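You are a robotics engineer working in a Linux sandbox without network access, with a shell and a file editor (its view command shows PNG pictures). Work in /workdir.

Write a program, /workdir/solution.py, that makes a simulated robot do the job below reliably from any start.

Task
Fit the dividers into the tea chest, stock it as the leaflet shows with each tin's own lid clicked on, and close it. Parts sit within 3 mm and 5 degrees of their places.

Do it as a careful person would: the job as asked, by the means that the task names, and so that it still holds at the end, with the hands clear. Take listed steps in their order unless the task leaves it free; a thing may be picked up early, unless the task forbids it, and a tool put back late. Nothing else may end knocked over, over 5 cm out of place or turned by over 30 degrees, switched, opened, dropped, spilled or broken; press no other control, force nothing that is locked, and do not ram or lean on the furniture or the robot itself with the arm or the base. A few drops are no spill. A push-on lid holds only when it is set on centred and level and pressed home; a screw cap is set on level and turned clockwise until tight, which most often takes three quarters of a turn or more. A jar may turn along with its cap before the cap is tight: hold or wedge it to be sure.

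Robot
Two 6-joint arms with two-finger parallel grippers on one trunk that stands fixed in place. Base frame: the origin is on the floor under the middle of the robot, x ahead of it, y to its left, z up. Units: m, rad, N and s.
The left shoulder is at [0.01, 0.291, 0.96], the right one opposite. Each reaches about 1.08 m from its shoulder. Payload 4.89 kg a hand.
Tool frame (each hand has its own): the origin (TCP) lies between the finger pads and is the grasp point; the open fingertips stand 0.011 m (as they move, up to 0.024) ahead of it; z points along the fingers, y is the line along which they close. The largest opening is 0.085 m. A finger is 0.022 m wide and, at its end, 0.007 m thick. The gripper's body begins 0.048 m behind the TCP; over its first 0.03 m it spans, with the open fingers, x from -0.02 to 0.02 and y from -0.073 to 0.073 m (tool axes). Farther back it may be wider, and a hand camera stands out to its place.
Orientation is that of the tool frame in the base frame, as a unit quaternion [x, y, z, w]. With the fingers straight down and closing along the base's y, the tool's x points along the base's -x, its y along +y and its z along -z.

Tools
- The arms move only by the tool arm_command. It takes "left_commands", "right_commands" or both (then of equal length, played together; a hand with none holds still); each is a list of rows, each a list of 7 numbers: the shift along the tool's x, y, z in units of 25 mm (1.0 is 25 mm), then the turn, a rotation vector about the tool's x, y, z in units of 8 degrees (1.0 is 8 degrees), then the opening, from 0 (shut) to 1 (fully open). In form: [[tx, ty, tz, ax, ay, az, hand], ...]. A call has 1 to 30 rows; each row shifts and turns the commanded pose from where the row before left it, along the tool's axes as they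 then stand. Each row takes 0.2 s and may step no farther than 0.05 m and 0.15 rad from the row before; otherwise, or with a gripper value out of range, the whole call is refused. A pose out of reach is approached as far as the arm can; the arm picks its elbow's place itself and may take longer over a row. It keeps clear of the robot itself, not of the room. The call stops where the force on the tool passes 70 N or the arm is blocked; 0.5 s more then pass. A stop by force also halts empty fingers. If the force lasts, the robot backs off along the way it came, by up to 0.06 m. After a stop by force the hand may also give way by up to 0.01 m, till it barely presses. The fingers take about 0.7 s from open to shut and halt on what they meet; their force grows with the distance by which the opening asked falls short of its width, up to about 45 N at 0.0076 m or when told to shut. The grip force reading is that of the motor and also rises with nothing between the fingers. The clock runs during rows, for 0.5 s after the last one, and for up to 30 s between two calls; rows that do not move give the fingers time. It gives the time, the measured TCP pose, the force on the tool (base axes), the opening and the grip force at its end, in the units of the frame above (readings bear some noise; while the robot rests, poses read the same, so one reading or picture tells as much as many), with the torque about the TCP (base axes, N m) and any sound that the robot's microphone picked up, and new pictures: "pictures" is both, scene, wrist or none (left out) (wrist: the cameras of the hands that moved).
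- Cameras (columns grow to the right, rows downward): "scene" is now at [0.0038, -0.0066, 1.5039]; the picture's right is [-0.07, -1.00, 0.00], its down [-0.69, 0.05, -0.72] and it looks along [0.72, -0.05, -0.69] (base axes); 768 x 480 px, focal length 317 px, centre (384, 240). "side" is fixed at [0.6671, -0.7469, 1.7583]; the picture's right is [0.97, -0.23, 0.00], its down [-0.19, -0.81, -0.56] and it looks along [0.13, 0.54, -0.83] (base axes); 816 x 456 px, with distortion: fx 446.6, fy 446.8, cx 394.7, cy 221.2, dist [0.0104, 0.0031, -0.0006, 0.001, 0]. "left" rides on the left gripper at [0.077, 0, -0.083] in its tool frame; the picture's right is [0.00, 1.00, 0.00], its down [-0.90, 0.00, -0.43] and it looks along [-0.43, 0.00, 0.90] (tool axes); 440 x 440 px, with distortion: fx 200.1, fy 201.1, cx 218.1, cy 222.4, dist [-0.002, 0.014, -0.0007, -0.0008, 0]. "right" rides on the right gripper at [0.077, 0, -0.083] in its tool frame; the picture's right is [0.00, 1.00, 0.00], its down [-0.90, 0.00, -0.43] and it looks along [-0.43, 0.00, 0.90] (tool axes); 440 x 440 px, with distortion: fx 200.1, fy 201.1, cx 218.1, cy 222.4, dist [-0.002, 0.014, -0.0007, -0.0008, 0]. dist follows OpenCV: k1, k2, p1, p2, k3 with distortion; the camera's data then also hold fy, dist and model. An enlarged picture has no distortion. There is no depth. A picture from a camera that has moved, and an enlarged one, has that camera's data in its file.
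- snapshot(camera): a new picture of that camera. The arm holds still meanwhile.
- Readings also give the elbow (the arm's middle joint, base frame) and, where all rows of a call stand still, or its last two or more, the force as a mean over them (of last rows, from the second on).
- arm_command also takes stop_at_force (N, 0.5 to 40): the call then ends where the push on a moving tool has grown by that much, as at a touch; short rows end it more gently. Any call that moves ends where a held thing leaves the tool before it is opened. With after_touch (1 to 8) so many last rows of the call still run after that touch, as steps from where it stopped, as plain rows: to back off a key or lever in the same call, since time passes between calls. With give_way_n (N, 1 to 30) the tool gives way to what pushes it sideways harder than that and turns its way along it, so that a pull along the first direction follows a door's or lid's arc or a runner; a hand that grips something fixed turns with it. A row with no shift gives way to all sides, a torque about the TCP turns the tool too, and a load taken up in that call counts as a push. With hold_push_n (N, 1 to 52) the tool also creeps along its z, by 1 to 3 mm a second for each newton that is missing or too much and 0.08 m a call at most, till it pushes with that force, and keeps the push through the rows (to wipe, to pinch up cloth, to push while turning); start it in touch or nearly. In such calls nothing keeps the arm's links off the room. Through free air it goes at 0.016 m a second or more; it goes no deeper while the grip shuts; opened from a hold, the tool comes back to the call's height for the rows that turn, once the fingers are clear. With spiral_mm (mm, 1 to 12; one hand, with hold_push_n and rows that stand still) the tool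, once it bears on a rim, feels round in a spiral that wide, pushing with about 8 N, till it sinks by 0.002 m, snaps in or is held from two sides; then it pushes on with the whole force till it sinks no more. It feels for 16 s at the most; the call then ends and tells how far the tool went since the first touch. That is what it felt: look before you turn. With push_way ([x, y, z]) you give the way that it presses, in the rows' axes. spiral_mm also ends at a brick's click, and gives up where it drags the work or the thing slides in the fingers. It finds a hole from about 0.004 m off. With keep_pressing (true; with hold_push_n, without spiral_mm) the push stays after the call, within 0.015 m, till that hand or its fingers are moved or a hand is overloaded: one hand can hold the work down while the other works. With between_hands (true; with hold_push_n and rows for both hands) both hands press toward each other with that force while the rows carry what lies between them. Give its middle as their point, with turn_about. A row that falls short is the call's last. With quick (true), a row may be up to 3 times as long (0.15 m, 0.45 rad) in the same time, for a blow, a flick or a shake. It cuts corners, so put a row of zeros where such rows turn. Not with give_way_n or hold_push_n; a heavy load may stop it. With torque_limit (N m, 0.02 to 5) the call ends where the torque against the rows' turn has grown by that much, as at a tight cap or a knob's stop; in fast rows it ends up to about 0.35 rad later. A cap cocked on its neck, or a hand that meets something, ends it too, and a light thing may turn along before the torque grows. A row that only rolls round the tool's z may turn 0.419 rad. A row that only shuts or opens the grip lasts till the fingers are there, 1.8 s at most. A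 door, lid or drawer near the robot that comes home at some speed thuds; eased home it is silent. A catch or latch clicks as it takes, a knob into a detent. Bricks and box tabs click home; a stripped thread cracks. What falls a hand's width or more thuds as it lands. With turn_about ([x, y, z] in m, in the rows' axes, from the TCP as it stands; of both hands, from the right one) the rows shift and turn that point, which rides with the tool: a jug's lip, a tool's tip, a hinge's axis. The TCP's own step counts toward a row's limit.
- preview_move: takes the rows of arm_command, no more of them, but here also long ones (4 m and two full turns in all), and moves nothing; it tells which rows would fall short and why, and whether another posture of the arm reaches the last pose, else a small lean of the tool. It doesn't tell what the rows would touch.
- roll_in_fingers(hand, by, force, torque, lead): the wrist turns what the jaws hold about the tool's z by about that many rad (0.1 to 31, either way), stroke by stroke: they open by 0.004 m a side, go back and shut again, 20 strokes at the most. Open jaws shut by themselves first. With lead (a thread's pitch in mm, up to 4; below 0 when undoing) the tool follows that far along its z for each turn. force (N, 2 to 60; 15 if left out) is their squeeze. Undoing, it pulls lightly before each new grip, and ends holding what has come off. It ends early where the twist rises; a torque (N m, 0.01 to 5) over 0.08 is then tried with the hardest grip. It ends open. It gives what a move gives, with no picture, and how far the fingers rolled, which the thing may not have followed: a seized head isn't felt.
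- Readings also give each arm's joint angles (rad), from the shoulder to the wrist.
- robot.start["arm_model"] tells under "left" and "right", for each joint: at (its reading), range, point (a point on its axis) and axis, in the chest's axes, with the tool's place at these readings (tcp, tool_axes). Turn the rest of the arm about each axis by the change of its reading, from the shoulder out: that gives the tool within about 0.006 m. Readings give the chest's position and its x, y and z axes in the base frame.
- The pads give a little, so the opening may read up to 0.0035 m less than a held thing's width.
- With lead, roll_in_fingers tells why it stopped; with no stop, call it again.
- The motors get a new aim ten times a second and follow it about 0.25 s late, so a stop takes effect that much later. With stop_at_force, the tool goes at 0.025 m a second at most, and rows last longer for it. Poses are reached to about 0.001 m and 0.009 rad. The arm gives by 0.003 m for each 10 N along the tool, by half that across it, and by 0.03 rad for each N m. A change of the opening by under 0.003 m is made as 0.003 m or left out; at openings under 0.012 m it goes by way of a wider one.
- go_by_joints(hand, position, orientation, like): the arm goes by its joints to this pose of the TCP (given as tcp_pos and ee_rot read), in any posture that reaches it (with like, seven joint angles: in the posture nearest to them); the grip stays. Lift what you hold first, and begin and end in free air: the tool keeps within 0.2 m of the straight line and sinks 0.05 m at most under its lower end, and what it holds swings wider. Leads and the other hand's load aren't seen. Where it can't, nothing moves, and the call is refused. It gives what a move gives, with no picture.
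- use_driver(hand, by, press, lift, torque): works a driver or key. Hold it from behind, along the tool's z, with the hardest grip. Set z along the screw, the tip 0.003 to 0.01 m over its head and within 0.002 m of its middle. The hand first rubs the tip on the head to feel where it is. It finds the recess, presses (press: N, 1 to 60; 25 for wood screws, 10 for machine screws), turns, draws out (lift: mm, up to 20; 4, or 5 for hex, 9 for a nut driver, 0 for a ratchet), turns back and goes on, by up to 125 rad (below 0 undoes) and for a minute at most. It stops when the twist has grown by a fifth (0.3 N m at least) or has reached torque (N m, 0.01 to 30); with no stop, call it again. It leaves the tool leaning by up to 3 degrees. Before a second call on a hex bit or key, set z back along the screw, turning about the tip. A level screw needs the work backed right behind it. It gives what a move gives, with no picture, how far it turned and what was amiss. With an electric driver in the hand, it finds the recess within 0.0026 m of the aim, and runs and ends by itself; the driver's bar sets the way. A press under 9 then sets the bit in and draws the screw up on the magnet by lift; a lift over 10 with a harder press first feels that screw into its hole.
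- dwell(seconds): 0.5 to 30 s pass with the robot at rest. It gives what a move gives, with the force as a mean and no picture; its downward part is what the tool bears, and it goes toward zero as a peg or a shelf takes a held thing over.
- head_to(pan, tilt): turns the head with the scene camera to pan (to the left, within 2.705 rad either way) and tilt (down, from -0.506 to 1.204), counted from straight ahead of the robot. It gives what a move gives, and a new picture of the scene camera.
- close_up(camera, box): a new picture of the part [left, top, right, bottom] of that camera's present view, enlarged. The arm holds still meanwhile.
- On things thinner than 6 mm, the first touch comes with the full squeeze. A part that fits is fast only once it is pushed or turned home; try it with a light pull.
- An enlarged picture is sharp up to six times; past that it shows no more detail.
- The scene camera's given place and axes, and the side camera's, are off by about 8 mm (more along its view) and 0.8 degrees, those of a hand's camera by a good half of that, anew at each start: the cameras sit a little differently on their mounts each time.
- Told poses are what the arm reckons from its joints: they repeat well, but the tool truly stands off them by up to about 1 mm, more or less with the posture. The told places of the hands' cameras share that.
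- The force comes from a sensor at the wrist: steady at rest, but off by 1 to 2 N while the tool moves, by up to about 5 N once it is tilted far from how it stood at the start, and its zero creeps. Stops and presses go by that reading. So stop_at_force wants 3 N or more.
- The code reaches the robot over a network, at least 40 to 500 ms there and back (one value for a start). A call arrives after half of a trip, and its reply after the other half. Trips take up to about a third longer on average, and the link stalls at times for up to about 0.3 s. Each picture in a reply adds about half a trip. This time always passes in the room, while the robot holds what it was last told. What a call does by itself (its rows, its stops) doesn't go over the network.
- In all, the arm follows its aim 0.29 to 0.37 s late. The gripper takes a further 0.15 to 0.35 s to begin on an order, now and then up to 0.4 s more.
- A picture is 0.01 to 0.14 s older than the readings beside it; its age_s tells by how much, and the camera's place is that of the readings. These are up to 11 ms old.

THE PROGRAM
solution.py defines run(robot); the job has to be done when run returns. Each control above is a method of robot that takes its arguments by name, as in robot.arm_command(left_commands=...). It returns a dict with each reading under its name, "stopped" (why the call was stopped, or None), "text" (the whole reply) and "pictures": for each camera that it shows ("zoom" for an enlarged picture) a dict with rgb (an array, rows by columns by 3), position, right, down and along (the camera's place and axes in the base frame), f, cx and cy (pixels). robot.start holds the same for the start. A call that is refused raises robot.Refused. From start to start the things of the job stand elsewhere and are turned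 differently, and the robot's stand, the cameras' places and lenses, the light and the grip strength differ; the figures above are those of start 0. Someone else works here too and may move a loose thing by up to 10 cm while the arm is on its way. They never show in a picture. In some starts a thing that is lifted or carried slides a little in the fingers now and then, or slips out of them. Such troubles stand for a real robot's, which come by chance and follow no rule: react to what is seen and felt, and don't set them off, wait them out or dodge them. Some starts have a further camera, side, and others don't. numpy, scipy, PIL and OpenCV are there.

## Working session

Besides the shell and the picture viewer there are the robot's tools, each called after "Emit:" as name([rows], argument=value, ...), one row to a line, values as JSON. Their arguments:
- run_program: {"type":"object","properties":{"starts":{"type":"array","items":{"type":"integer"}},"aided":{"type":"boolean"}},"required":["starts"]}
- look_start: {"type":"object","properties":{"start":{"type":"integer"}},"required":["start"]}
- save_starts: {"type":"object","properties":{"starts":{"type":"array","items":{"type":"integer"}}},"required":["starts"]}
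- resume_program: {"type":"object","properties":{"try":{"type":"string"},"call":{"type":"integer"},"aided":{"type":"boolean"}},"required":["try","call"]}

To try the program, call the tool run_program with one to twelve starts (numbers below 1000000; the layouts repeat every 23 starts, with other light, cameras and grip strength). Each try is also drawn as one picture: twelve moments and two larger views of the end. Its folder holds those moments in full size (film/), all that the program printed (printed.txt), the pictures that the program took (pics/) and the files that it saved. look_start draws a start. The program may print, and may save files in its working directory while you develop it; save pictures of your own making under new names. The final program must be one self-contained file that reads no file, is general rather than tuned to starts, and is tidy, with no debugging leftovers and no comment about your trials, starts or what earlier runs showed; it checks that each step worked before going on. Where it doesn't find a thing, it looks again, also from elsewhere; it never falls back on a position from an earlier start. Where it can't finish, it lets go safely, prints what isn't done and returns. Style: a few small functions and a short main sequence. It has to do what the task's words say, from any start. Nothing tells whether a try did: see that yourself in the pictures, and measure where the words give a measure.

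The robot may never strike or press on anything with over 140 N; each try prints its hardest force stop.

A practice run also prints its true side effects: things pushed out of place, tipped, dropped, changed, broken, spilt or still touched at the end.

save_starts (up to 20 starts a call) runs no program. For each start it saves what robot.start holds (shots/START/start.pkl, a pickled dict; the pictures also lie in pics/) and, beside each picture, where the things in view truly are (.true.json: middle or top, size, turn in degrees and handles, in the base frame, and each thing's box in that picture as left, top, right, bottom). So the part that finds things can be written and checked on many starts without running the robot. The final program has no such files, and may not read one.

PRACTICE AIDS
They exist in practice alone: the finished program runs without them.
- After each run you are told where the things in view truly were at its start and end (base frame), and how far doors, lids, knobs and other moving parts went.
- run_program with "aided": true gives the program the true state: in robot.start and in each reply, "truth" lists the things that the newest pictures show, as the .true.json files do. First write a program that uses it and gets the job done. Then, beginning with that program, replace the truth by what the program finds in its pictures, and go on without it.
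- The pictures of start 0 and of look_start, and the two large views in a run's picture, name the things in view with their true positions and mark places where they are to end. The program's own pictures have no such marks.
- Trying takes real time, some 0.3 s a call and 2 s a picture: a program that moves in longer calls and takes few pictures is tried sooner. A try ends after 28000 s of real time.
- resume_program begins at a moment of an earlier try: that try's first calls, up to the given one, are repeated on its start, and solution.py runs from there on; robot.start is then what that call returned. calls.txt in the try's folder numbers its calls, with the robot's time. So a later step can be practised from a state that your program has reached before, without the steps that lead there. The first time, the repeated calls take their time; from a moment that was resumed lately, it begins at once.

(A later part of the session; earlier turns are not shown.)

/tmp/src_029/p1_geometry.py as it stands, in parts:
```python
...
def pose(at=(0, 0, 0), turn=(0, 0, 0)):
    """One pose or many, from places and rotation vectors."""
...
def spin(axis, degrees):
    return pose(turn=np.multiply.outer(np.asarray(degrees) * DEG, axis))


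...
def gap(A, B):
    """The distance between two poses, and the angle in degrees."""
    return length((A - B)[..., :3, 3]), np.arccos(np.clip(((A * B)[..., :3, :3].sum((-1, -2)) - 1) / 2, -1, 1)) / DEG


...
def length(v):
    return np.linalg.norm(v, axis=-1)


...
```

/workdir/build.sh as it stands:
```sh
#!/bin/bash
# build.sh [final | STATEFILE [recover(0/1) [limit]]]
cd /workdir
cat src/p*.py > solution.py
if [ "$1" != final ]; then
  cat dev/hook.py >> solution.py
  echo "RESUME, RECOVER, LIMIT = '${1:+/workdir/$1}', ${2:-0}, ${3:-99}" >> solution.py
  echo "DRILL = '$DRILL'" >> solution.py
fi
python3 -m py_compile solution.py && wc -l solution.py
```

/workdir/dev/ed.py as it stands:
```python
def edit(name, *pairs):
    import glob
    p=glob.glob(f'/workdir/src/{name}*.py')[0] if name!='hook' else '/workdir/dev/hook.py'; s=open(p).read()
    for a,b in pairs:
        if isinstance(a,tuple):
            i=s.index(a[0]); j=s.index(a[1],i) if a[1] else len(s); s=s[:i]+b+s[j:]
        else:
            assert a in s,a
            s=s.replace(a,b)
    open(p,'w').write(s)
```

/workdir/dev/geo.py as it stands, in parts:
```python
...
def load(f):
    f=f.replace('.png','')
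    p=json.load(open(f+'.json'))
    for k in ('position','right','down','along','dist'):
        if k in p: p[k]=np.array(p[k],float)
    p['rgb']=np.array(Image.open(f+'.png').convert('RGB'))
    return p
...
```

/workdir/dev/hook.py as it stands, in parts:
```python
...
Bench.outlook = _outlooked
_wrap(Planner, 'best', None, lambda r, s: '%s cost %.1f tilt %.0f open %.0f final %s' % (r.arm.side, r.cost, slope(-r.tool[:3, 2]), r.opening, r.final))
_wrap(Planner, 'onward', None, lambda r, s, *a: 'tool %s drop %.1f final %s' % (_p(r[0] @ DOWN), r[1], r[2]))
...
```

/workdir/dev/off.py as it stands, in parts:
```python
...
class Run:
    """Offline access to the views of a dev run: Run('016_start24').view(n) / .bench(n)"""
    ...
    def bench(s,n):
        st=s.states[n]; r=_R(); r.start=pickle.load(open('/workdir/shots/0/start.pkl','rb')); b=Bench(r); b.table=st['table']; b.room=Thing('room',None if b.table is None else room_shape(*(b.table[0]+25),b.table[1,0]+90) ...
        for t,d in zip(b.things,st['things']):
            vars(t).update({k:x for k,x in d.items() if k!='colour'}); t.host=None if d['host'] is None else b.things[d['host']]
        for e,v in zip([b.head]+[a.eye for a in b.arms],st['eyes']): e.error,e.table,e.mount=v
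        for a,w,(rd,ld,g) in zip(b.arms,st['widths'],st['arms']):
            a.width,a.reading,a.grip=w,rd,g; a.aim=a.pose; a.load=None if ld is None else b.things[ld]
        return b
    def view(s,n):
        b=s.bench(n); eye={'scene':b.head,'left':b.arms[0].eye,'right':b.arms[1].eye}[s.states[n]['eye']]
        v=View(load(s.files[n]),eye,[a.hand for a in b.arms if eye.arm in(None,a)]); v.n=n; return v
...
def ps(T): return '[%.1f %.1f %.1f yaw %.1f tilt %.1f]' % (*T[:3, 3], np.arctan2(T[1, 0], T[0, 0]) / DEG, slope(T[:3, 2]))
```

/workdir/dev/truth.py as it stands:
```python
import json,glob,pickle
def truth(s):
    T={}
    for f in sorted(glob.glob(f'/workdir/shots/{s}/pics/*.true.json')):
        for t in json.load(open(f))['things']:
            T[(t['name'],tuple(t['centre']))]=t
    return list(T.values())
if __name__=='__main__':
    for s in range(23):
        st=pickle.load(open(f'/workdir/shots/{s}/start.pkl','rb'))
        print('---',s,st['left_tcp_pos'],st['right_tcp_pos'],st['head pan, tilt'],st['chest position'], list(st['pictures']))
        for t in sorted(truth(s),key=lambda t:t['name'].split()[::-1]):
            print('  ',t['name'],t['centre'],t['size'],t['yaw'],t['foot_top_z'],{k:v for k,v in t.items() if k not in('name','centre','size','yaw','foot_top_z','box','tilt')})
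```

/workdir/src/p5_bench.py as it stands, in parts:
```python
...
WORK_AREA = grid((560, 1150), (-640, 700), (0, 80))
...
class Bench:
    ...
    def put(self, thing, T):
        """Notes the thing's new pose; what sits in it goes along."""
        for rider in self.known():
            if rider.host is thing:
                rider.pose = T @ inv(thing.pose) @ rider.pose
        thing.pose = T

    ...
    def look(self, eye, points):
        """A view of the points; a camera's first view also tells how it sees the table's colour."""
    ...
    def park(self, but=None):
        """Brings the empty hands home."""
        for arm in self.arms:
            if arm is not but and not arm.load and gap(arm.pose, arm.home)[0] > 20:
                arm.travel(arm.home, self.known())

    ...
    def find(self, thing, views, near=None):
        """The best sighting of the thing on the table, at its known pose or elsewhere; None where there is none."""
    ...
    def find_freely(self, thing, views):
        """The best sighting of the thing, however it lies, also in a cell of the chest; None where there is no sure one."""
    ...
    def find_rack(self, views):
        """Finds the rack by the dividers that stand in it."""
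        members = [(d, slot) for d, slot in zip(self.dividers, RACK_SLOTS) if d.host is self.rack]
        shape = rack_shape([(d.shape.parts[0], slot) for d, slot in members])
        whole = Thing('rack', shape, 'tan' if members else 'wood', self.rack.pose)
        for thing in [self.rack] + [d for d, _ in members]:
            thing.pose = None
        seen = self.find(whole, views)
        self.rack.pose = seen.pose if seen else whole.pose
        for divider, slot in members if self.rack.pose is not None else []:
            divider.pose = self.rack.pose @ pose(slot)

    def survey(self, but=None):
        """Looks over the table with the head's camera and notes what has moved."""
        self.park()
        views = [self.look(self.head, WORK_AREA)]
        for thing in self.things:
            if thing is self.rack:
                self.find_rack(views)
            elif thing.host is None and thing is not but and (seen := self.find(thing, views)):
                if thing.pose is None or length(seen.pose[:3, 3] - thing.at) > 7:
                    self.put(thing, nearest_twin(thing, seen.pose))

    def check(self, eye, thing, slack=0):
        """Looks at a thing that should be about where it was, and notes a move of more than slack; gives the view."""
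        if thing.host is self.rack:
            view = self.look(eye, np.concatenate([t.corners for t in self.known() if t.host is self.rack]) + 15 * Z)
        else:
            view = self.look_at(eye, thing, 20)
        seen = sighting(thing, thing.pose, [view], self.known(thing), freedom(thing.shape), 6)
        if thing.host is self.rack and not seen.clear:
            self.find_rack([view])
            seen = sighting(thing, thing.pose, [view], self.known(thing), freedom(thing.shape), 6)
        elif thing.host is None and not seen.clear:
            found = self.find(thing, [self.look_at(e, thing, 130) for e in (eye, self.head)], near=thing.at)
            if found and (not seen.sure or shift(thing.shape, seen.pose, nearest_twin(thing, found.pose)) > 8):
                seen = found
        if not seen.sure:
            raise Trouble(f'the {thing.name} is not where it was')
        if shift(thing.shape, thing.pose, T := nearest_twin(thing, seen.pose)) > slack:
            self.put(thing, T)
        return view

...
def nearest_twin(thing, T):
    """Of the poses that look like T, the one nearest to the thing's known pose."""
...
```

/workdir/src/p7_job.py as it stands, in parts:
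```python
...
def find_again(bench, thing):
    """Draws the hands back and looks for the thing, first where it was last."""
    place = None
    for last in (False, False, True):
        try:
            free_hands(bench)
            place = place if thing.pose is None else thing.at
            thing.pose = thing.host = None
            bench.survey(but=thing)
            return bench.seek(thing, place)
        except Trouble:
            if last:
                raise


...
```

```bash
cd /workdir && grep -n "survey" dev/hook.py; cat > /tmp/t.py <<'E'
exec(open('/workdir/dev/off.py').read())
# relocations between consecutive states around head surveys
for d in sorted(glob.glob('/workdir/runs/02[6789]_*')):
    st=[]
    try:
        with open(d+'/views.pkl','rb') as f:
            while True: st.append(pickle.load(f))
    except (EOFError,FileNotFoundError): pass
    for i in range(20,len(st)-1):
        if st[i]['eye']=='scene':
            for a,b in zip(st[i]['things'],st[i+1]['things']):
                if a['pose'] is not None and b['pose'] is not None and a['host'] is None and length((a['pose']-b['pose'])[:3,3])>12:
                    print(d[-12:],i,a.get('name'),a['pose'][:3,3].round(),b['pose'][:3,3].round(),round(length((a['pose']-b['pose'])[:3,3])))
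E
python3 /tmp/t.py
```

```text
83:_wrap(Bench, 'survey', lambda b, **k: '', lambda r, b, **k: [t.name for t in b.things if t.pose is None])
124:    log('DRILL topple', thing.name); bench.survey()
027_start105 67 rack [707. 383.   0.] [607. 390.   0.] 101
027_start105 79 rack [605. 390.   0.] [711. 383.   0.] 106
027_start105 130 green tin lid [ 871. -152.    5.] [ 956. -160.    5.] 85
027_start126 30 rack [683. 308.   0.] [648. 300.   0.] 36
027_start126 42 rack [649. 300.   0.] [714. 316.   0.] 66
027_start126 64 rack [716. 317.   0.] [683. 308.   0.] 33
027_start131 161 yellow tin lid [1045.  -74.    5.] [896. 187.  94.] 314
027_start131 196 teal tea bag carton [708. 293.  30.] [839. 194. 119.] 187
027_start131 230 tea chest lid [964. 516.  17.] [871. 219. 108.] 325
/027_start90 44 rack [716. 428.   0.] [660. 394.   0.] 65
/027_start90 58 rack [658. 393.   0.] [748. 444.   0.] 103
/027_start90 67 short divider 3 [816. 294.  22.] [822.  20. 110.] 288
/027_start90 80 rack [745. 443.   0.] [720. 428.   0.] 29
/027_start90 131 green tin lid [ 872. -160.    5.] [848. -12.  96.] 175
/027_start90 161 yellow tin lid [1034. -239.    5.] [856.  47.  94.] 349
/027_start90 185 teal tea bag carton [687. 218.  30.] [800.  53. 119.] 219
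/027_start90 207 purple tea bag carton [ 767. -441.   30.] [790.  -6. 118.] 445
/027_start90 233 tea chest lid [994. 431.  17.] [831.  78. 108.] 400
028_start100 181 teal tea bag carton [684. 147.  30.] [794.  80. 119.] 157
028_start100 215 tea chest lid [887. 433.  17.] [826. 108. 108.] 343
028_start113 42 rack [718. 426.   0.] [658. 392.   0.] 70
028_start113 56 rack [662. 393.   0.] [719. 429.   0.] 68
028_start113 62 short divider 3 [739. 312.   2.] [732. 294. 170.] 169
028_start113 201 teal tea bag carton [678. 196.  30.] [799.  51. 121.] 209
/028_start89 66 rack [717. 453.   0.] [649. 464.   0.] 69
/028_start89 97 rack [649. 466.   0.] [717. 451.   0.] 69
/028_start89 226 purple tea bag carton [ 677. -253.   30.] [763.  -5. 120.] 277
/028_start91 208 orange tea bag carton [ 654. -288.   30.] [ 650. -341.   30.] 54
/028_start91 226 teal tea bag carton [ 644. -116.   30.] [791. 103. 118.] 278
/028_start92 36 rack [731. 331.   0.] [666. 345.   0.] 66
/028_start92 62 rack [665. 346.   0.] [727. 332.   0.] 63
/028_start93 30 leaflet [1084.  237.    0.] [1100.  258.    0.] 26
/028_start93 30 tea chest lid [887. 425.  17.] [895. 439.  17.] 17
/028_start93 30 rack [695. 460.   0.] [701. 472.   0.] 13
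/028_start93 30 white tea bag carton [618. 112.  30.] [632. 124.  30.] 19
/028_start93 30 orange tea bag carton [1004. -243.   30.] [1033. -228.   30.] 33
/028_start93 30 teal tea bag carton [685. -80.  30.] [705. -67.  30.] 24
/028_start93 30 purple tea bag carton [708.   7.  30.] [726.  21.  30.] 22
/028_start93 30 red tea tin [704. 244.  28.] [715. 258.  28.] 18
/028_start93 30 yellow tea tin [ 721. -176.   28.] [ 743. -163.   28.] 26
/028_start93 30 green tea tin [ 994. -121.   28.] [1020. -105.   28.] 31
/028_start93 30 blue tea tin [ 595. -155.   28.] [ 616. -143.   28.] 24
/028_start93 30 red tin lid [ 750. -274.    5.] [ 775. -262.    5.] 28
/028_start93 30 yellow tin lid [ 868. -231.    5.] [ 894. -217.    5.] 29
/028_start93 30 green tin lid [719. 165.   5.] [733. 178.   5.] 19
/028_start93 30 blue tin lid [ 787. -352.    5.] [ 815. -340.    5.] 30
/028_start93 66 rack [700. 470.   0.] [634. 483.   0.] 67
/028_start93 74 short divider 2 [648. 476.  29.] [871. 135. 111.] 416
/028_start93 87 rack [633. 482.   0.] [734. 465.   0.] 103
/028_start93 99 rack [733. 463.   0.] [702. 470.   0.] 31
/028_start93 212 yellow tin lid [ 894. -217.    5.] [855. 169.  95.] 398
/028_start93 236 orange tea bag carton [1033. -228.   30.] [898.  99. 118.] 365
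/028_start93 275 purple tea bag carton [726.  21.  30.] [926. 212. 120.] 291
/028_start94 30 rack [673. 380.   0.] [638. 381.   0.] 34
/028_start94 42 rack [639. 380.   0.] [707. 381.   0.] 67
/028_start94 66 rack [707. 381.   0.] [672. 381.   0.] 35
/028_start95 51 long divider [746. 360.  14.] [792. 401. 170.] 168
/028_start95 59 long divider [723. 419.   2.] [791. 402. 170.] 182
/028_start95 94 short divider 1 [669. 542.  28.] [736. 160. 109.] 396
/028_start95 114 rack [754. 538.   0.] [672. 536.   0.] 82
/028_start95 131 rack [672. 536.   0.] [746. 537.   0.] 74
/028_start95 141 rack [749. 539.   0.] [714. 539.   0.] 35
/028_start95 232 yellow tin lid [ 924. -350.    5.] [ 947. -261.    5.] 92
/028_start95 257 teal tea bag carton [852.  29.  30.] [780. 243. 121.] 243
/028_start96 45 short divider 1 [762. 339.  28.] [862.  83. 110.] 287
/028_start96 72 rack [745. 343.   0.] [647. 347.   0.] 99
/028_start96 84 rack [645. 345.   0.] [752. 343.   0.] 106
/028_start96 97 blue tea tin [744. 126.  28.] [770. 212.  28.] 90
/028_start97 59 rack [690. 478.   0.] [593. 501.   0.] 100
/028_start97 69 rack [590. 501.   0.] [685. 480.   0.] 97
/028_start97 72 blue tea tin [ 766. -304.   28.] [ 839. -338.   28.] 81
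/028_start98 44 rack [741. 435.   0.] [673. 446.   0.] 69
/028_start98 60 rack [674. 447.   0.] [742. 434.   0.] 69
/028_start99 61 rack [679. 479.   0.] [579. 468.   0.] 101
/028_start99 75 rack [579. 468.   0.] [682. 479.   0.] 104
/028_start99 140 green tin lid [903. 251.   5.] [803. 199.  95.] 144
029_start124 212 teal tea bag carton [745. 221.  30.] [856.  51. 120.] 223
029_start124 250 tea chest lid [1008.  423.   17.] [888.  79. 109.] 376
029_start125 99 red tea tin [1082. -272.   28.] [1005. -257.   28.] 78
029_start125 225 tea chest lid [1023.  380.   17.] [856. 100. 107.] 339
029_start127 92 red tea tin [701. 246.  28.] [618. 236.  28.] 83
029_start128 32 rack [705. 381.   0.] [671. 384.   0.] 34
029_start128 70 rack [668. 383.   0.] [704. 382.   0.] 36
029_start128 174 teal tea bag carton [657. 158.  30.] [773.  15. 119.] 205
029_start129 133 white tea bag carton [728.  72.  30.] [696. 146.  30.] 81
029_start129 185 orange tea bag carton [780. -42.  30.] [823. 177. 118.] 240
029_start130 46 rack [686. 383.   0.] [618. 384.   0.] 68
029_start130 67 rack [624. 385.   0.] [688. 384.   0.] 64
029_start130 100 yellow tea tin [ 848. -370.   28.] [ 798. -343.   28.] 57
029_start130 110 leaflet [1112.  115.    0.] [1096.  119.    0.] 16
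029_start130 223 tea chest lid [912. 488.  17.] [829. 105. 108.] 402
029_start132 32 rack [707. 438.   0.] [674. 429.   0.] 34
029_start132 58 rack [676. 429.   0.] [773. 458.   0.] 102
029_start132 70 rack [773. 458.   0.] [709. 439.   0.] 67
029_start132 123 green tin lid [937. 130.   5.] [949. 148.   5.] 21
029_start132 150 yellow tin lid [1014. -262.    5.] [850. 134.  95.] 438
029_start132 174 teal tea bag carton [686. -23.  30.] [791. 137. 118.] 210
029_start133 32 rack [677. 411.   0.] [646. 410.   0.] 31
029_start133 57 short divider 2 [852. 306.  22.] [839. 100. 110.] 225
029_start133 82 rack [712. 413.   0.] [683. 412.   0.] 29
029_start133 110 teal tea bag carton [1017.  113.   30.] [968. 107.  30.] 49
029_start133 213 purple tea bag carton [649. 159.  30.] [813.  11. 119.] 238
029_start133 233 tea chest lid [1013.  476.   17.] [837. 100. 107.] 425
029_start134 56 short divider 2 [671. 333.  10.] [744. 175. 170.] 237
029_start134 78 rack [688. 376.   0.] [588. 394.   0.] 102
029_start134 91 rack [589. 394.   0.] [679. 377.   0.] 92
029_start135 94 rack [717. 452.   0.] [617. 469.   0.] 101
029_start135 107 rack [617. 469.   0.] [719. 450.   0.] 104
029_start135 139 red tea tin [922.  98.  23.] [720. 330.  58.] 309
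029_start135 245 teal tea bag carton [ 680. -111.   30.] [786. 121. 119.] 270
029_start135 319 tea chest lid [906. 489.  17.] [815. 150. 108.] 363
029_start149 32 rack [683. 310.   0.] [652. 302.   0.] 32
029_start149 40 short divider 1 [662. 252.  38.] [795.  98. 110.] 216
029_start149 48 short divider 1 [720. 438.  22.] [796. 100. 111.] 357
029_start149 61 rack [651. 302.   0.] [718. 318.   0.] 68
029_start149 89 rack [718. 317.   0.] [687. 310.   0.] 32
029_start149 108 green tea tin [ 954. -423.   28.] [ 981. -495.   28.] 77
029_start149 168 green tin lid [935.  66.   5.] [683.   3.  95.] 274
029_start154 94 yellow tin lid [1045.  -74.    5.] [893.  69.   5.] 209
```

```bash
cd /workdir && python3 - <<'E'
exec(open('/workdir/dev/ed.py').read())
edit('p5',
(("    def survey(self, but=None):","    def check(self"),'''    def survey(self, lost=None):
        """Looks over the table with the head's camera and notes what has moved, but for what a lost thing may be taken for."""
        self.park()
        views = [self.look(self.head, WORK_AREA)]
        for thing in self.things:
            if lost and thing.colour == lost.colour and thing is not self.chest:
                continue
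            if thing is self.rack:
                self.find_rack(views)
            elif thing.host is None and (seen := self.find(thing, views)):
                if thing.pose is None or length(seen.pose[:3, 3] - thing.at) > 7:
                    self.put(thing, nearest_twin(thing, seen.pose))

'''),
('''        """Finds the rack by the dividers that stand in it."""''','''        """Finds the rack by the dividers that stand in it; the short ones alone do not tell which way round it is."""'''),
('''        self.rack.pose = seen.pose if seen else whole.pose
''','''        self.rack.pose = seen.pose if seen else whole.pose
        if seen and members and self.dividers[0].host is not self.rack and gap(seen.pose, whole.pose)[1] > 90:
            middle = np.mean([slot for _, slot in members], 0)
            self.rack.pose = seen.pose @ pose(middle) @ spin(Z, 180) @ pose(-middle)
'''))
edit('p7',("bench.survey(but=thing)","bench.survey(lost=thing)"))
E
cat > /tmp/t.py <<'E'
exec(open('/workdir/dev/off.py').read())
r=Run('029_start154')
for n0 in (95,99,119,144):
    ns=[n0,n0+1,n0+2]; b=r.bench(ns[-1]); t=b.tins['yellow']; vs=[r.view(n) for n in ns]
    for v in vs: v.eye=vs[-1].eye
    t.pose=None; b.lids['yellow'].pose=pose((1045,-74,5.4)); t0=time.time()
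    s=b.find_freely(t,vs); print(s and (ps(s.pose),s.fill,s.edges),time.time()-t0)
E
python3 /tmp/t.py; cat dev/hook.py | sed -n 95,175p
```

```text
('[887.6 67.7 27.9 yaw 158.0 tilt 0.0]', np.float64(0.5148695355048669), np.float64(0.7926467404088089)) 11.468856573104858
('[887.5 67.7 27.9 yaw 161.4 tilt 0.0]', np.float64(0.48134079197958585), np.float64(0.7359365053672385)) 11.393862247467041
('[887.3 67.7 27.9 yaw -140.9 tilt 0.0]', np.float64(0.501795790334546), np.float64(0.7907149429328881)) 11.320547342300415
('[887.2 67.7 27.9 yaw 137.8 tilt 0.0]', np.float64(0.515534982282362), np.float64(0.7859533764073608)) 10.999472379684448
def run(robot):
    robot = _Robot(robot)
    try:
        if RESUME:
            st = _pickle.load(open(RESUME, 'rb')); _S['calls'] = int(RESUME[-8:-4])
            first = _pickle.load(open('/workdir/shots/0/start.pkl', 'rb'))
            now = robot.dwell(seconds=0.5); _S['calls'] += 0
            pics = {n: robot.snapshot(camera=n)['pictures'][n] for n in ('scene', 'left', 'right')}
            robot.start = {**first, **now, 'pictures': pics}
            bench = Bench(robot); bench.table = st['table']; bench.room = Thing('room', room_shape(*(bench.table[0] + 25), bench.table[1, 0] + 90), pose=st['room'])
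            for t, d in zip(bench.things, st['things']):
                vars(t).update({k: x for k, x in d.items() if k != 'colour'}); t.host = None if d['host'] is None else bench.things[d['host']]
            for e, v in zip([bench.head] + [a.eye for a in bench.arms], st['eyes']): e.error, e.table, e.mount = v
            for a, w in zip(bench.arms, st['widths']): a.width = w
            resumed(bench, bench.things[st['thing']])
        elif DRILL:
            drill(robot)
        else:
            _run(robot)
    except Exception:
        log(_tb.format_exc()); print(_tb.format_exc().splitlines()[-1])
    log('END cpu %.0f pics %d' % (_time.process_time(), _S['pics']))
def _attempt(f, bench, *a):
    try: f(bench, *a); log('DRILL OK')
    except Trouble as e:
        log('DRILL FAILED', e)
        try: free_hands(bench)
        except Trouble: pass
def _topple(bench, thing):
    log('DRILL topple', thing.name); bench.survey()
    if thing in bench.dividers:
        arm = take(bench, thing).arm
        spot = Planner(bench, thing).free_spots(bench.arms, spin(Z, range(0, 360, 30)))[1]
        tools = raised(spot, 55) @ spin(X, 25) @ inv(arm.grip)
        arm.travel(tools[(arm.posture(tools)[0] + arm.posture(raised(tools, 100))[0] + gap(arm.pose, tools)[1] / 200).argmin()], bench.known())
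        arm.release(40); arm.go(arm.above(arm.pose, bench.known(), 50))
    else:
        thing.pose = thing.pose @ spin(X, 180)
        for _ in range(1 + (thing.shape is LID or _rng.random() < 0.3)):
            set_down(bench, take(bench, thing).arm, False)
    find_again(bench, thing)
_rng = np.random.default_rng(_os.getpid()); _send = Arm.send; _dropped = set()
def _sent(arm, rows, **k):
    t = arm.load
    if DRILL == 'drops' and t and len(rows) > 8 and not k and t.name not in _dropped:
        _dropped.add(t.name)
        if _rng.random() < 0.4:
            n = int(_rng.integers(2, len(rows) - 2)); log('DRILL drop', t.name, 'row', n, 'of', len(rows))
            arm.load, arm.width = None, min(arm.opening + 14, 85); arm.aim = arm.home
            _send(arm, rows[:n] + [r[:6] + [arm.width / 85] for r in rows[n:n + 3]]); arm.aim = arm.pose
            t.pose = arm.pose @ arm.grip; raise Trouble('drill drop')
    return _send(arm, rows, **k)
Arm.send = _sent
def drill(robot):
    bench = Bench(robot); prepare(bench); (tins, lids), cartons = lay_out(bench)
    if DRILL == 'drops':
        for t in bench.dividers + tins: _attempt(fit, bench, t)
        for t, l in zip(tins, lids): _attempt(close_tin, bench, t, l)
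        for t in cartons: _attempt(fit, bench, t)
        _attempt(review, bench, lids + cartons); _attempt(fit, bench, bench.cover)
    else:
        i = int(_rng.integers(4))
        for t in bench.dividers[:3] if DRILL == 'flat' or _rng.random() < 0.45 else [tins[i], lids[i], cartons[i]]:
            _attempt(_topple, bench, t)
            _attempt(close_tin, bench, tins[i], t) if t.shape is LID else _attempt(fit, bench, t)
    free_hands(bench)
def resumed(bench, thing):
    order = bench.dividers + sorted(bench.tins.values(), key=lambda t: -abs(t.seat[0, 3]) - t.seat[0, 3] / -100) 
    order += [bench.lids[t.colour] for t in order[4:]] + sorted(bench.cartons.values(), key=lambda t: abs(t.seat[0, 3]) + t.seat[0, 3] / 100) + [bench.cover]
    if RECOVER == 1: find_again(bench, thing)
    if RECOVER == 2: return review(bench, [t for t in order[8:16] if t.host is bench.chest]), free_hands(bench)
    for t in order[order.index(thing):][:LIMIT]:
        if t is bench.cover: review(bench, order[8:16])
        close_tin(bench, bench.tins[t.colour], t) if t.shape is LID else fit(bench, t)
    free_hands(bench)
```

```bash
cd /workdir && ls runs/029_start134 | grep state | tr '\n' ' '; ./build.sh runs/029_start154/state_0238.pkl 1 1
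```

```text
state_0036.pkl state_0061.pkl state_0089.pkl state_0100.pkl state_0178.pkl state_0206.pkl state_0230.pkl state_0251.pkl state_0280.pkl state_0309.pkl state_0338.pkl state_0367.pkl state_0414.pkl state_0437.pkl state_0462.pkl state_0494.pkl state_0502.pkl state_0531.pkl state_0552.pkl state_0580.pkl state_0619.pkl state_0640.pkl state_0671.pkl state_0692.pkl state_0732.pkl state_0754.pkl state_0779.pkl state_0808.pkl state_0825.pkl 2046 solution.py
```

Emit:
resume_program(try="029_start154", call=238)

```text
start 154: the program ran to its end; ended at 667 s after 16 calls; force stops 0; side effects: none; picture: runs/030_start154/film.png
truly, at the start (base frame, m): tea chest middle [0.874, 0.218, 0.777], turned -98.0 degrees; long divider middle [0.822, 0.534, 0.768], turned -103.0 degrees; short divider middle [0.723, 0.557, 0.768], turned -103.0 degrees; short divider middle [0.756, 0.549, 0.768], turned -103.0 degrees; short divider middle [0.789, 0.542, 0.768], turned -103.0 degrees; red tea tin middle [0.882, 0.039, 0.768], turned -2.0 degrees; green tea tin middle [0.756, -0.282, 0.768], turned -118.0 degrees; blue tea tin middle [0.896, -0.181, 0.768], turned 146.0 degrees; yellow tea tin middle [0.839, -0.099, 0.768], turned 23.0 degrees; teal tea bag carton middle [0.709, 0.292, 0.77], turned 10.0 degrees; white tea bag carton middle [0.729, 0.179, 0.77], turned 3.0 degrees; purple tea bag carton middle [1.013, 0.003, 0.77], turned -170.0 degrees; orange tea bag carton middle [0.793, -0.009, 0.77], turned 137.0 degrees; tea chest lid middle [0.964, 0.517, 0.757], turned -97.0 degrees; red tin lid middle [0.693, 0.057, 0.745], turned 23.0 degrees; green tin lid middle [1.011, 0.261, 0.745], turned -159.0 degrees
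truly, at the end (base frame, m): tea chest middle [0.871, 0.219, 0.777], turned -98.0 degrees; long divider middle [0.871, 0.219, 0.77], turned -98.0 degrees; short divider middle [0.864, 0.162, 0.77], turned 172.0 degrees; short divider middle [0.872, 0.22, 0.77], turned 172.0 degrees; short divider middle [0.88, 0.277, 0.77], turned 172.0 degrees; red tea tin middle [0.903, 0.244, 0.776], turned 27.0 degrees; green tea tin middle [0.887, 0.131, 0.776], turned -155.0 degrees; blue tea tin middle [0.911, 0.3, 0.776], turned -137.0 degrees; yellow tea tin middle [0.888, 0.068, 0.768], turned -4.0 degrees; teal tea bag carton middle [0.709, 0.292, 0.77], turned 10.0 degrees; white tea bag carton middle [0.729, 0.179, 0.77], turned 3.0 degrees; purple tea bag carton middle [1.013, 0.003, 0.77], turned -170.0 degrees; orange tea bag carton middle [0.793, -0.009, 0.77], turned 137.0 degrees; tea chest lid middle [0.964, 0.517, 0.757], turned -97.0 degrees; red tin lid middle [0.693, 0.057, 0.745], turned 23.0 degrees; green tin lid middle [1.011, 0.261, 0.745], turned -159.0 degrees
TypeError: <lambda>() takes 2 positional arguments but 3 were given
```

```bash
cd /workdir && sed -i "s/_wrap(Planner, 'best', None, lambda r, s:/_wrap(Planner, 'best', None, lambda r, s, *a:/" dev/hook.py && ./build.sh runs/029_start154/state_0238.pkl 1 1
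```

```text
2046 solution.py
```

Emit:
resume_program(try="029_start154", call=238)

```text
start 154: the program ran to its end; ended at 716 s after 38 calls; force stops 0; side effects: none; picture: runs/031_start154/film.png
truly, at the start (base frame, m): tea chest middle [0.874, 0.218, 0.777], turned -98.0 degrees; long divider middle [0.822, 0.534, 0.768], turned -103.0 degrees; short divider middle [0.723, 0.557, 0.768], turned -103.0 degrees; short divider middle [0.756, 0.549, 0.768], turned -103.0 degrees; short divider middle [0.789, 0.542, 0.768], turned -103.0 degrees; red tea tin middle [0.882, 0.039, 0.768], turned -2.0 degrees; green tea tin middle [0.756, -0.282, 0.768], turned -118.0 degrees; blue tea tin middle [0.896, -0.181, 0.768], turned 146.0 degrees; yellow tea tin middle [0.839, -0.099, 0.768], turned 23.0 degrees; teal tea bag carton middle [0.709, 0.292, 0.77], turned 10.0 degrees; white tea bag carton middle [0.729, 0.179, 0.77], turned 3.0 degrees; purple tea bag carton middle [1.013, 0.003, 0.77], turned -170.0 degrees; orange tea bag carton middle [0.793, -0.009, 0.77], turned 137.0 degrees; tea chest lid middle [0.964, 0.517, 0.757], turned -97.0 degrees; red tin lid middle [0.693, 0.057, 0.745], turned 23.0 degrees; green tin lid middle [1.011, 0.261, 0.745], turned -159.0 degrees
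truly, at the end (base frame, m): tea chest middle [0.871, 0.219, 0.777], turned -98.0 degrees; long divider middle [0.871, 0.219, 0.77], turned -98.0 degrees; short divider middle [0.864, 0.162, 0.77], turned 172.0 degrees; short divider middle [0.872, 0.22, 0.77], turned 172.0 degrees; short divider middle [0.88, 0.277, 0.77], turned 172.0 degrees; red tea tin middle [0.903, 0.244, 0.776], turned 27.0 degrees; green tea tin middle [0.887, 0.131, 0.776], turned -155.0 degrees; blue tea tin middle [0.911, 0.3, 0.776], turned -137.0 degrees; yellow tea tin middle [0.895, 0.188, 0.776], turned 56.0 degrees; teal tea bag carton middle [0.709, 0.292, 0.77], turned 10.0 degrees; white tea bag carton middle [0.729, 0.179, 0.77], turned 3.0 degrees; purple tea bag carton middle [1.013, 0.003, 0.77], turned -170.0 degrees; orange tea bag carton middle [0.793, -0.009, 0.77], turned 137.0 degrees; tea chest lid middle [0.964, 0.517, 0.757], turned -97.0 degrees; red tin lid middle [0.693, 0.057, 0.745], turned 23.0 degrees; green tin lid middle [1.011, 0.261, 0.745], turned -159.0 degrees
```

```bash
cd /workdir && W=150 dev/lg 031_start154 0 999 'see .[0-9]+, [0-9]+, [0-9]+.' | tail -45
```

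```text
242 find_again yellow tea tin cpu 0 pics 3
242 free_hands 
245 survey 
246 survey -> ['yellow tea tin']
246 seek yellow tea tin(array([876.2, 87.7, 114.6]),)
252 seek -> [887.3 67.8 27.9 y-51.8]
252 fit yellow tea tin cpu 13 pics 7
252 survey 
254 survey -> []
254 take yellow tea tin[887.3 67.8 27.9 y-51.8]
254 best -> left cost 4.0 t10 open 62 F
257 see [5] yellow tea tin [887.2 67.3 27.9 y-52.5] moved 0.5 0.6 fill 0.40 edges 0.96 
257 best -> left cost 2.7 t10 open 62 F
259 feel -> short 0.6 err [ 0.4 -0.5 0. ] 0.17 F [-0.1, -0.2, 0.2] twist 0.00
260 take -> opening 45.9 force 36.9 grip [3.3 0.0 38.0 y180.0 t170.0]
260 set_down yellow tea tin
260 onward -> tool [892.4 188.9 76.7 y-38.3 t10.0] drop 2.7 F
262 see [6] tea chest [870.8 219.5 37.0 y-98.2] moved 0.3 0.1 fill 0.71 edges 0.78 
263 see [7] yellow tea tin [894.3 186.8 117.1 y-38.3 t0.3] moved 0.1 0.0 fill 0.64 edges 0.93 
263 grip change [ 0.3 -1. -0.2] turn -0.2 slid 1.2
263 onward -> tool [893.2 189.5 76.7 y-38.2 t9.8] drop 2.8 F
264 hover -> F [-0.4, 0.7, -0.6] twist -0.12
265 feel -> short 1.1 err [-0.3 0.4 0.9] 0.32 F [-0.4, 0.8, -0.7] twist -0.12
269 see [8] tea chest [871.1 219.6 37.0 y-98.2] moved 0.3 0.0 fill 0.62 edges 0.80 
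272 see [10] tea chest [871.0 219.4 37.0 y-98.3] moved 0.1 0.1 fill 0.67 edges 0.80 
273 see [9, 11] yellow tea tin [894.9 187.9 36.2 y-38.2 t0.1] moved 1.0 0.1 fill 0.32 edges 0.97 
273 remedy -> yellow tea tin off [-1.1 -0.3 0.3] proud 0.4 turn 0.1 ok 
273 free_hands 
276 END cpu 19 pics 15
```

```bash
cd /workdir && cat dev/t_final.py | head -40; python3 dev/t_final.py 029
```

```text
import glob,re,sys,numpy as np
for f in sorted(glob.glob(f'/workdir/runs/{sys.argv[1]}*/log.txt')):
    last={}
    for l in open(f):
        if m:=re.search(r'remedy -> (.*?) off \[(.*?)\] proud (\S+) turn (\S+)',l):
            v=np.array(m[2].split(),float); last[m[1]]=(np.hypot(*v[:2]),float(m[4]),v)
    print(f.split('/')[-2],'snaps',open(f).read().count('heard: snap'),' lids',' '.join('%.1f'%v[0] for k,v in last.items() if 'tin lid' in k),' cartons',' '.join('%.1f/%.1f'%v[:2] for k,v in last.items() if 'carton' in k),' cover',' '.join('%.1f/%.1f'%v[:2] for k,v in last.items() if 'chest' in k))
029_start124 snaps 4  lids 2.0 1.4 0.7 0.5  cartons 0.6/0.6 1.6/0.8 1.0/0.7 0.7/0.5  cover 1.0/0.3
029_start125 snaps 4  lids 0.8 1.8 1.3 0.4  cartons 0.9/1.3 1.4/1.0 0.8/1.4 0.5/0.5  cover 1.4/0.4
029_start127 snaps 4  lids 0.4 0.7 1.2 0.7  cartons 0.8/0.2 1.5/1.2 1.3/0.5 0.7/1.0  cover 0.3/0.2
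029_start128 snaps 4  lids 1.1 1.8 1.0 0.2  cartons 0.5/0.5 0.2/0.8 1.3/1.9 0.9/1.5  cover 0.7/0.3
029_start129 snaps 4  lids 1.9 1.9 0.3 1.9  cartons 1.2/0.3 0.9/1.3 0.7/0.8 0.5/0.4  cover 0.8/0.4
029_start130 snaps 4  lids 0.9 0.8 0.9 1.7  cartons 1.3/0.5 0.2/0.8 0.3/1.5 1.1/1.3  cover 6.5/0.5
029_start132 snaps 4  lids 1.3 1.9 1.6 0.9  cartons 1.2/1.8 0.1/0.5 0.9/1.6 0.8/0.3  cover 1.1/0.1
029_start133 snaps 4  lids 1.2 1.2 0.3 1.2  cartons 1.5/0.5 0.2/0.2 1.9/1.2 1.2/1.2  cover 1.3/0.2
029_start134 snaps 4  lids 1.4 0.4 1.3 1.8  cartons 0.6/0.8 1.8/0.9 0.9/1.9 2.0/0.8  cover 1.9/1.3
029_start135 snaps 4  lids 1.7 0.6 0.5 0.2  cartons 1.0/0.4 0.6/0.9 0.5/0.3 1.7/0.9  cover 0.6/0.4
029_start149 snaps 4  lids 1.1 1.8 1.0 1.7  cartons 1.3/1.0 0.7/0.5 0.4/1.7 1.1/1.2  cover 1.6/0.6
029_start154 snaps 0  lids   cartons   cover 
```

```bash
cd /workdir && ./build.sh
```

```text
2046 solution.py
```

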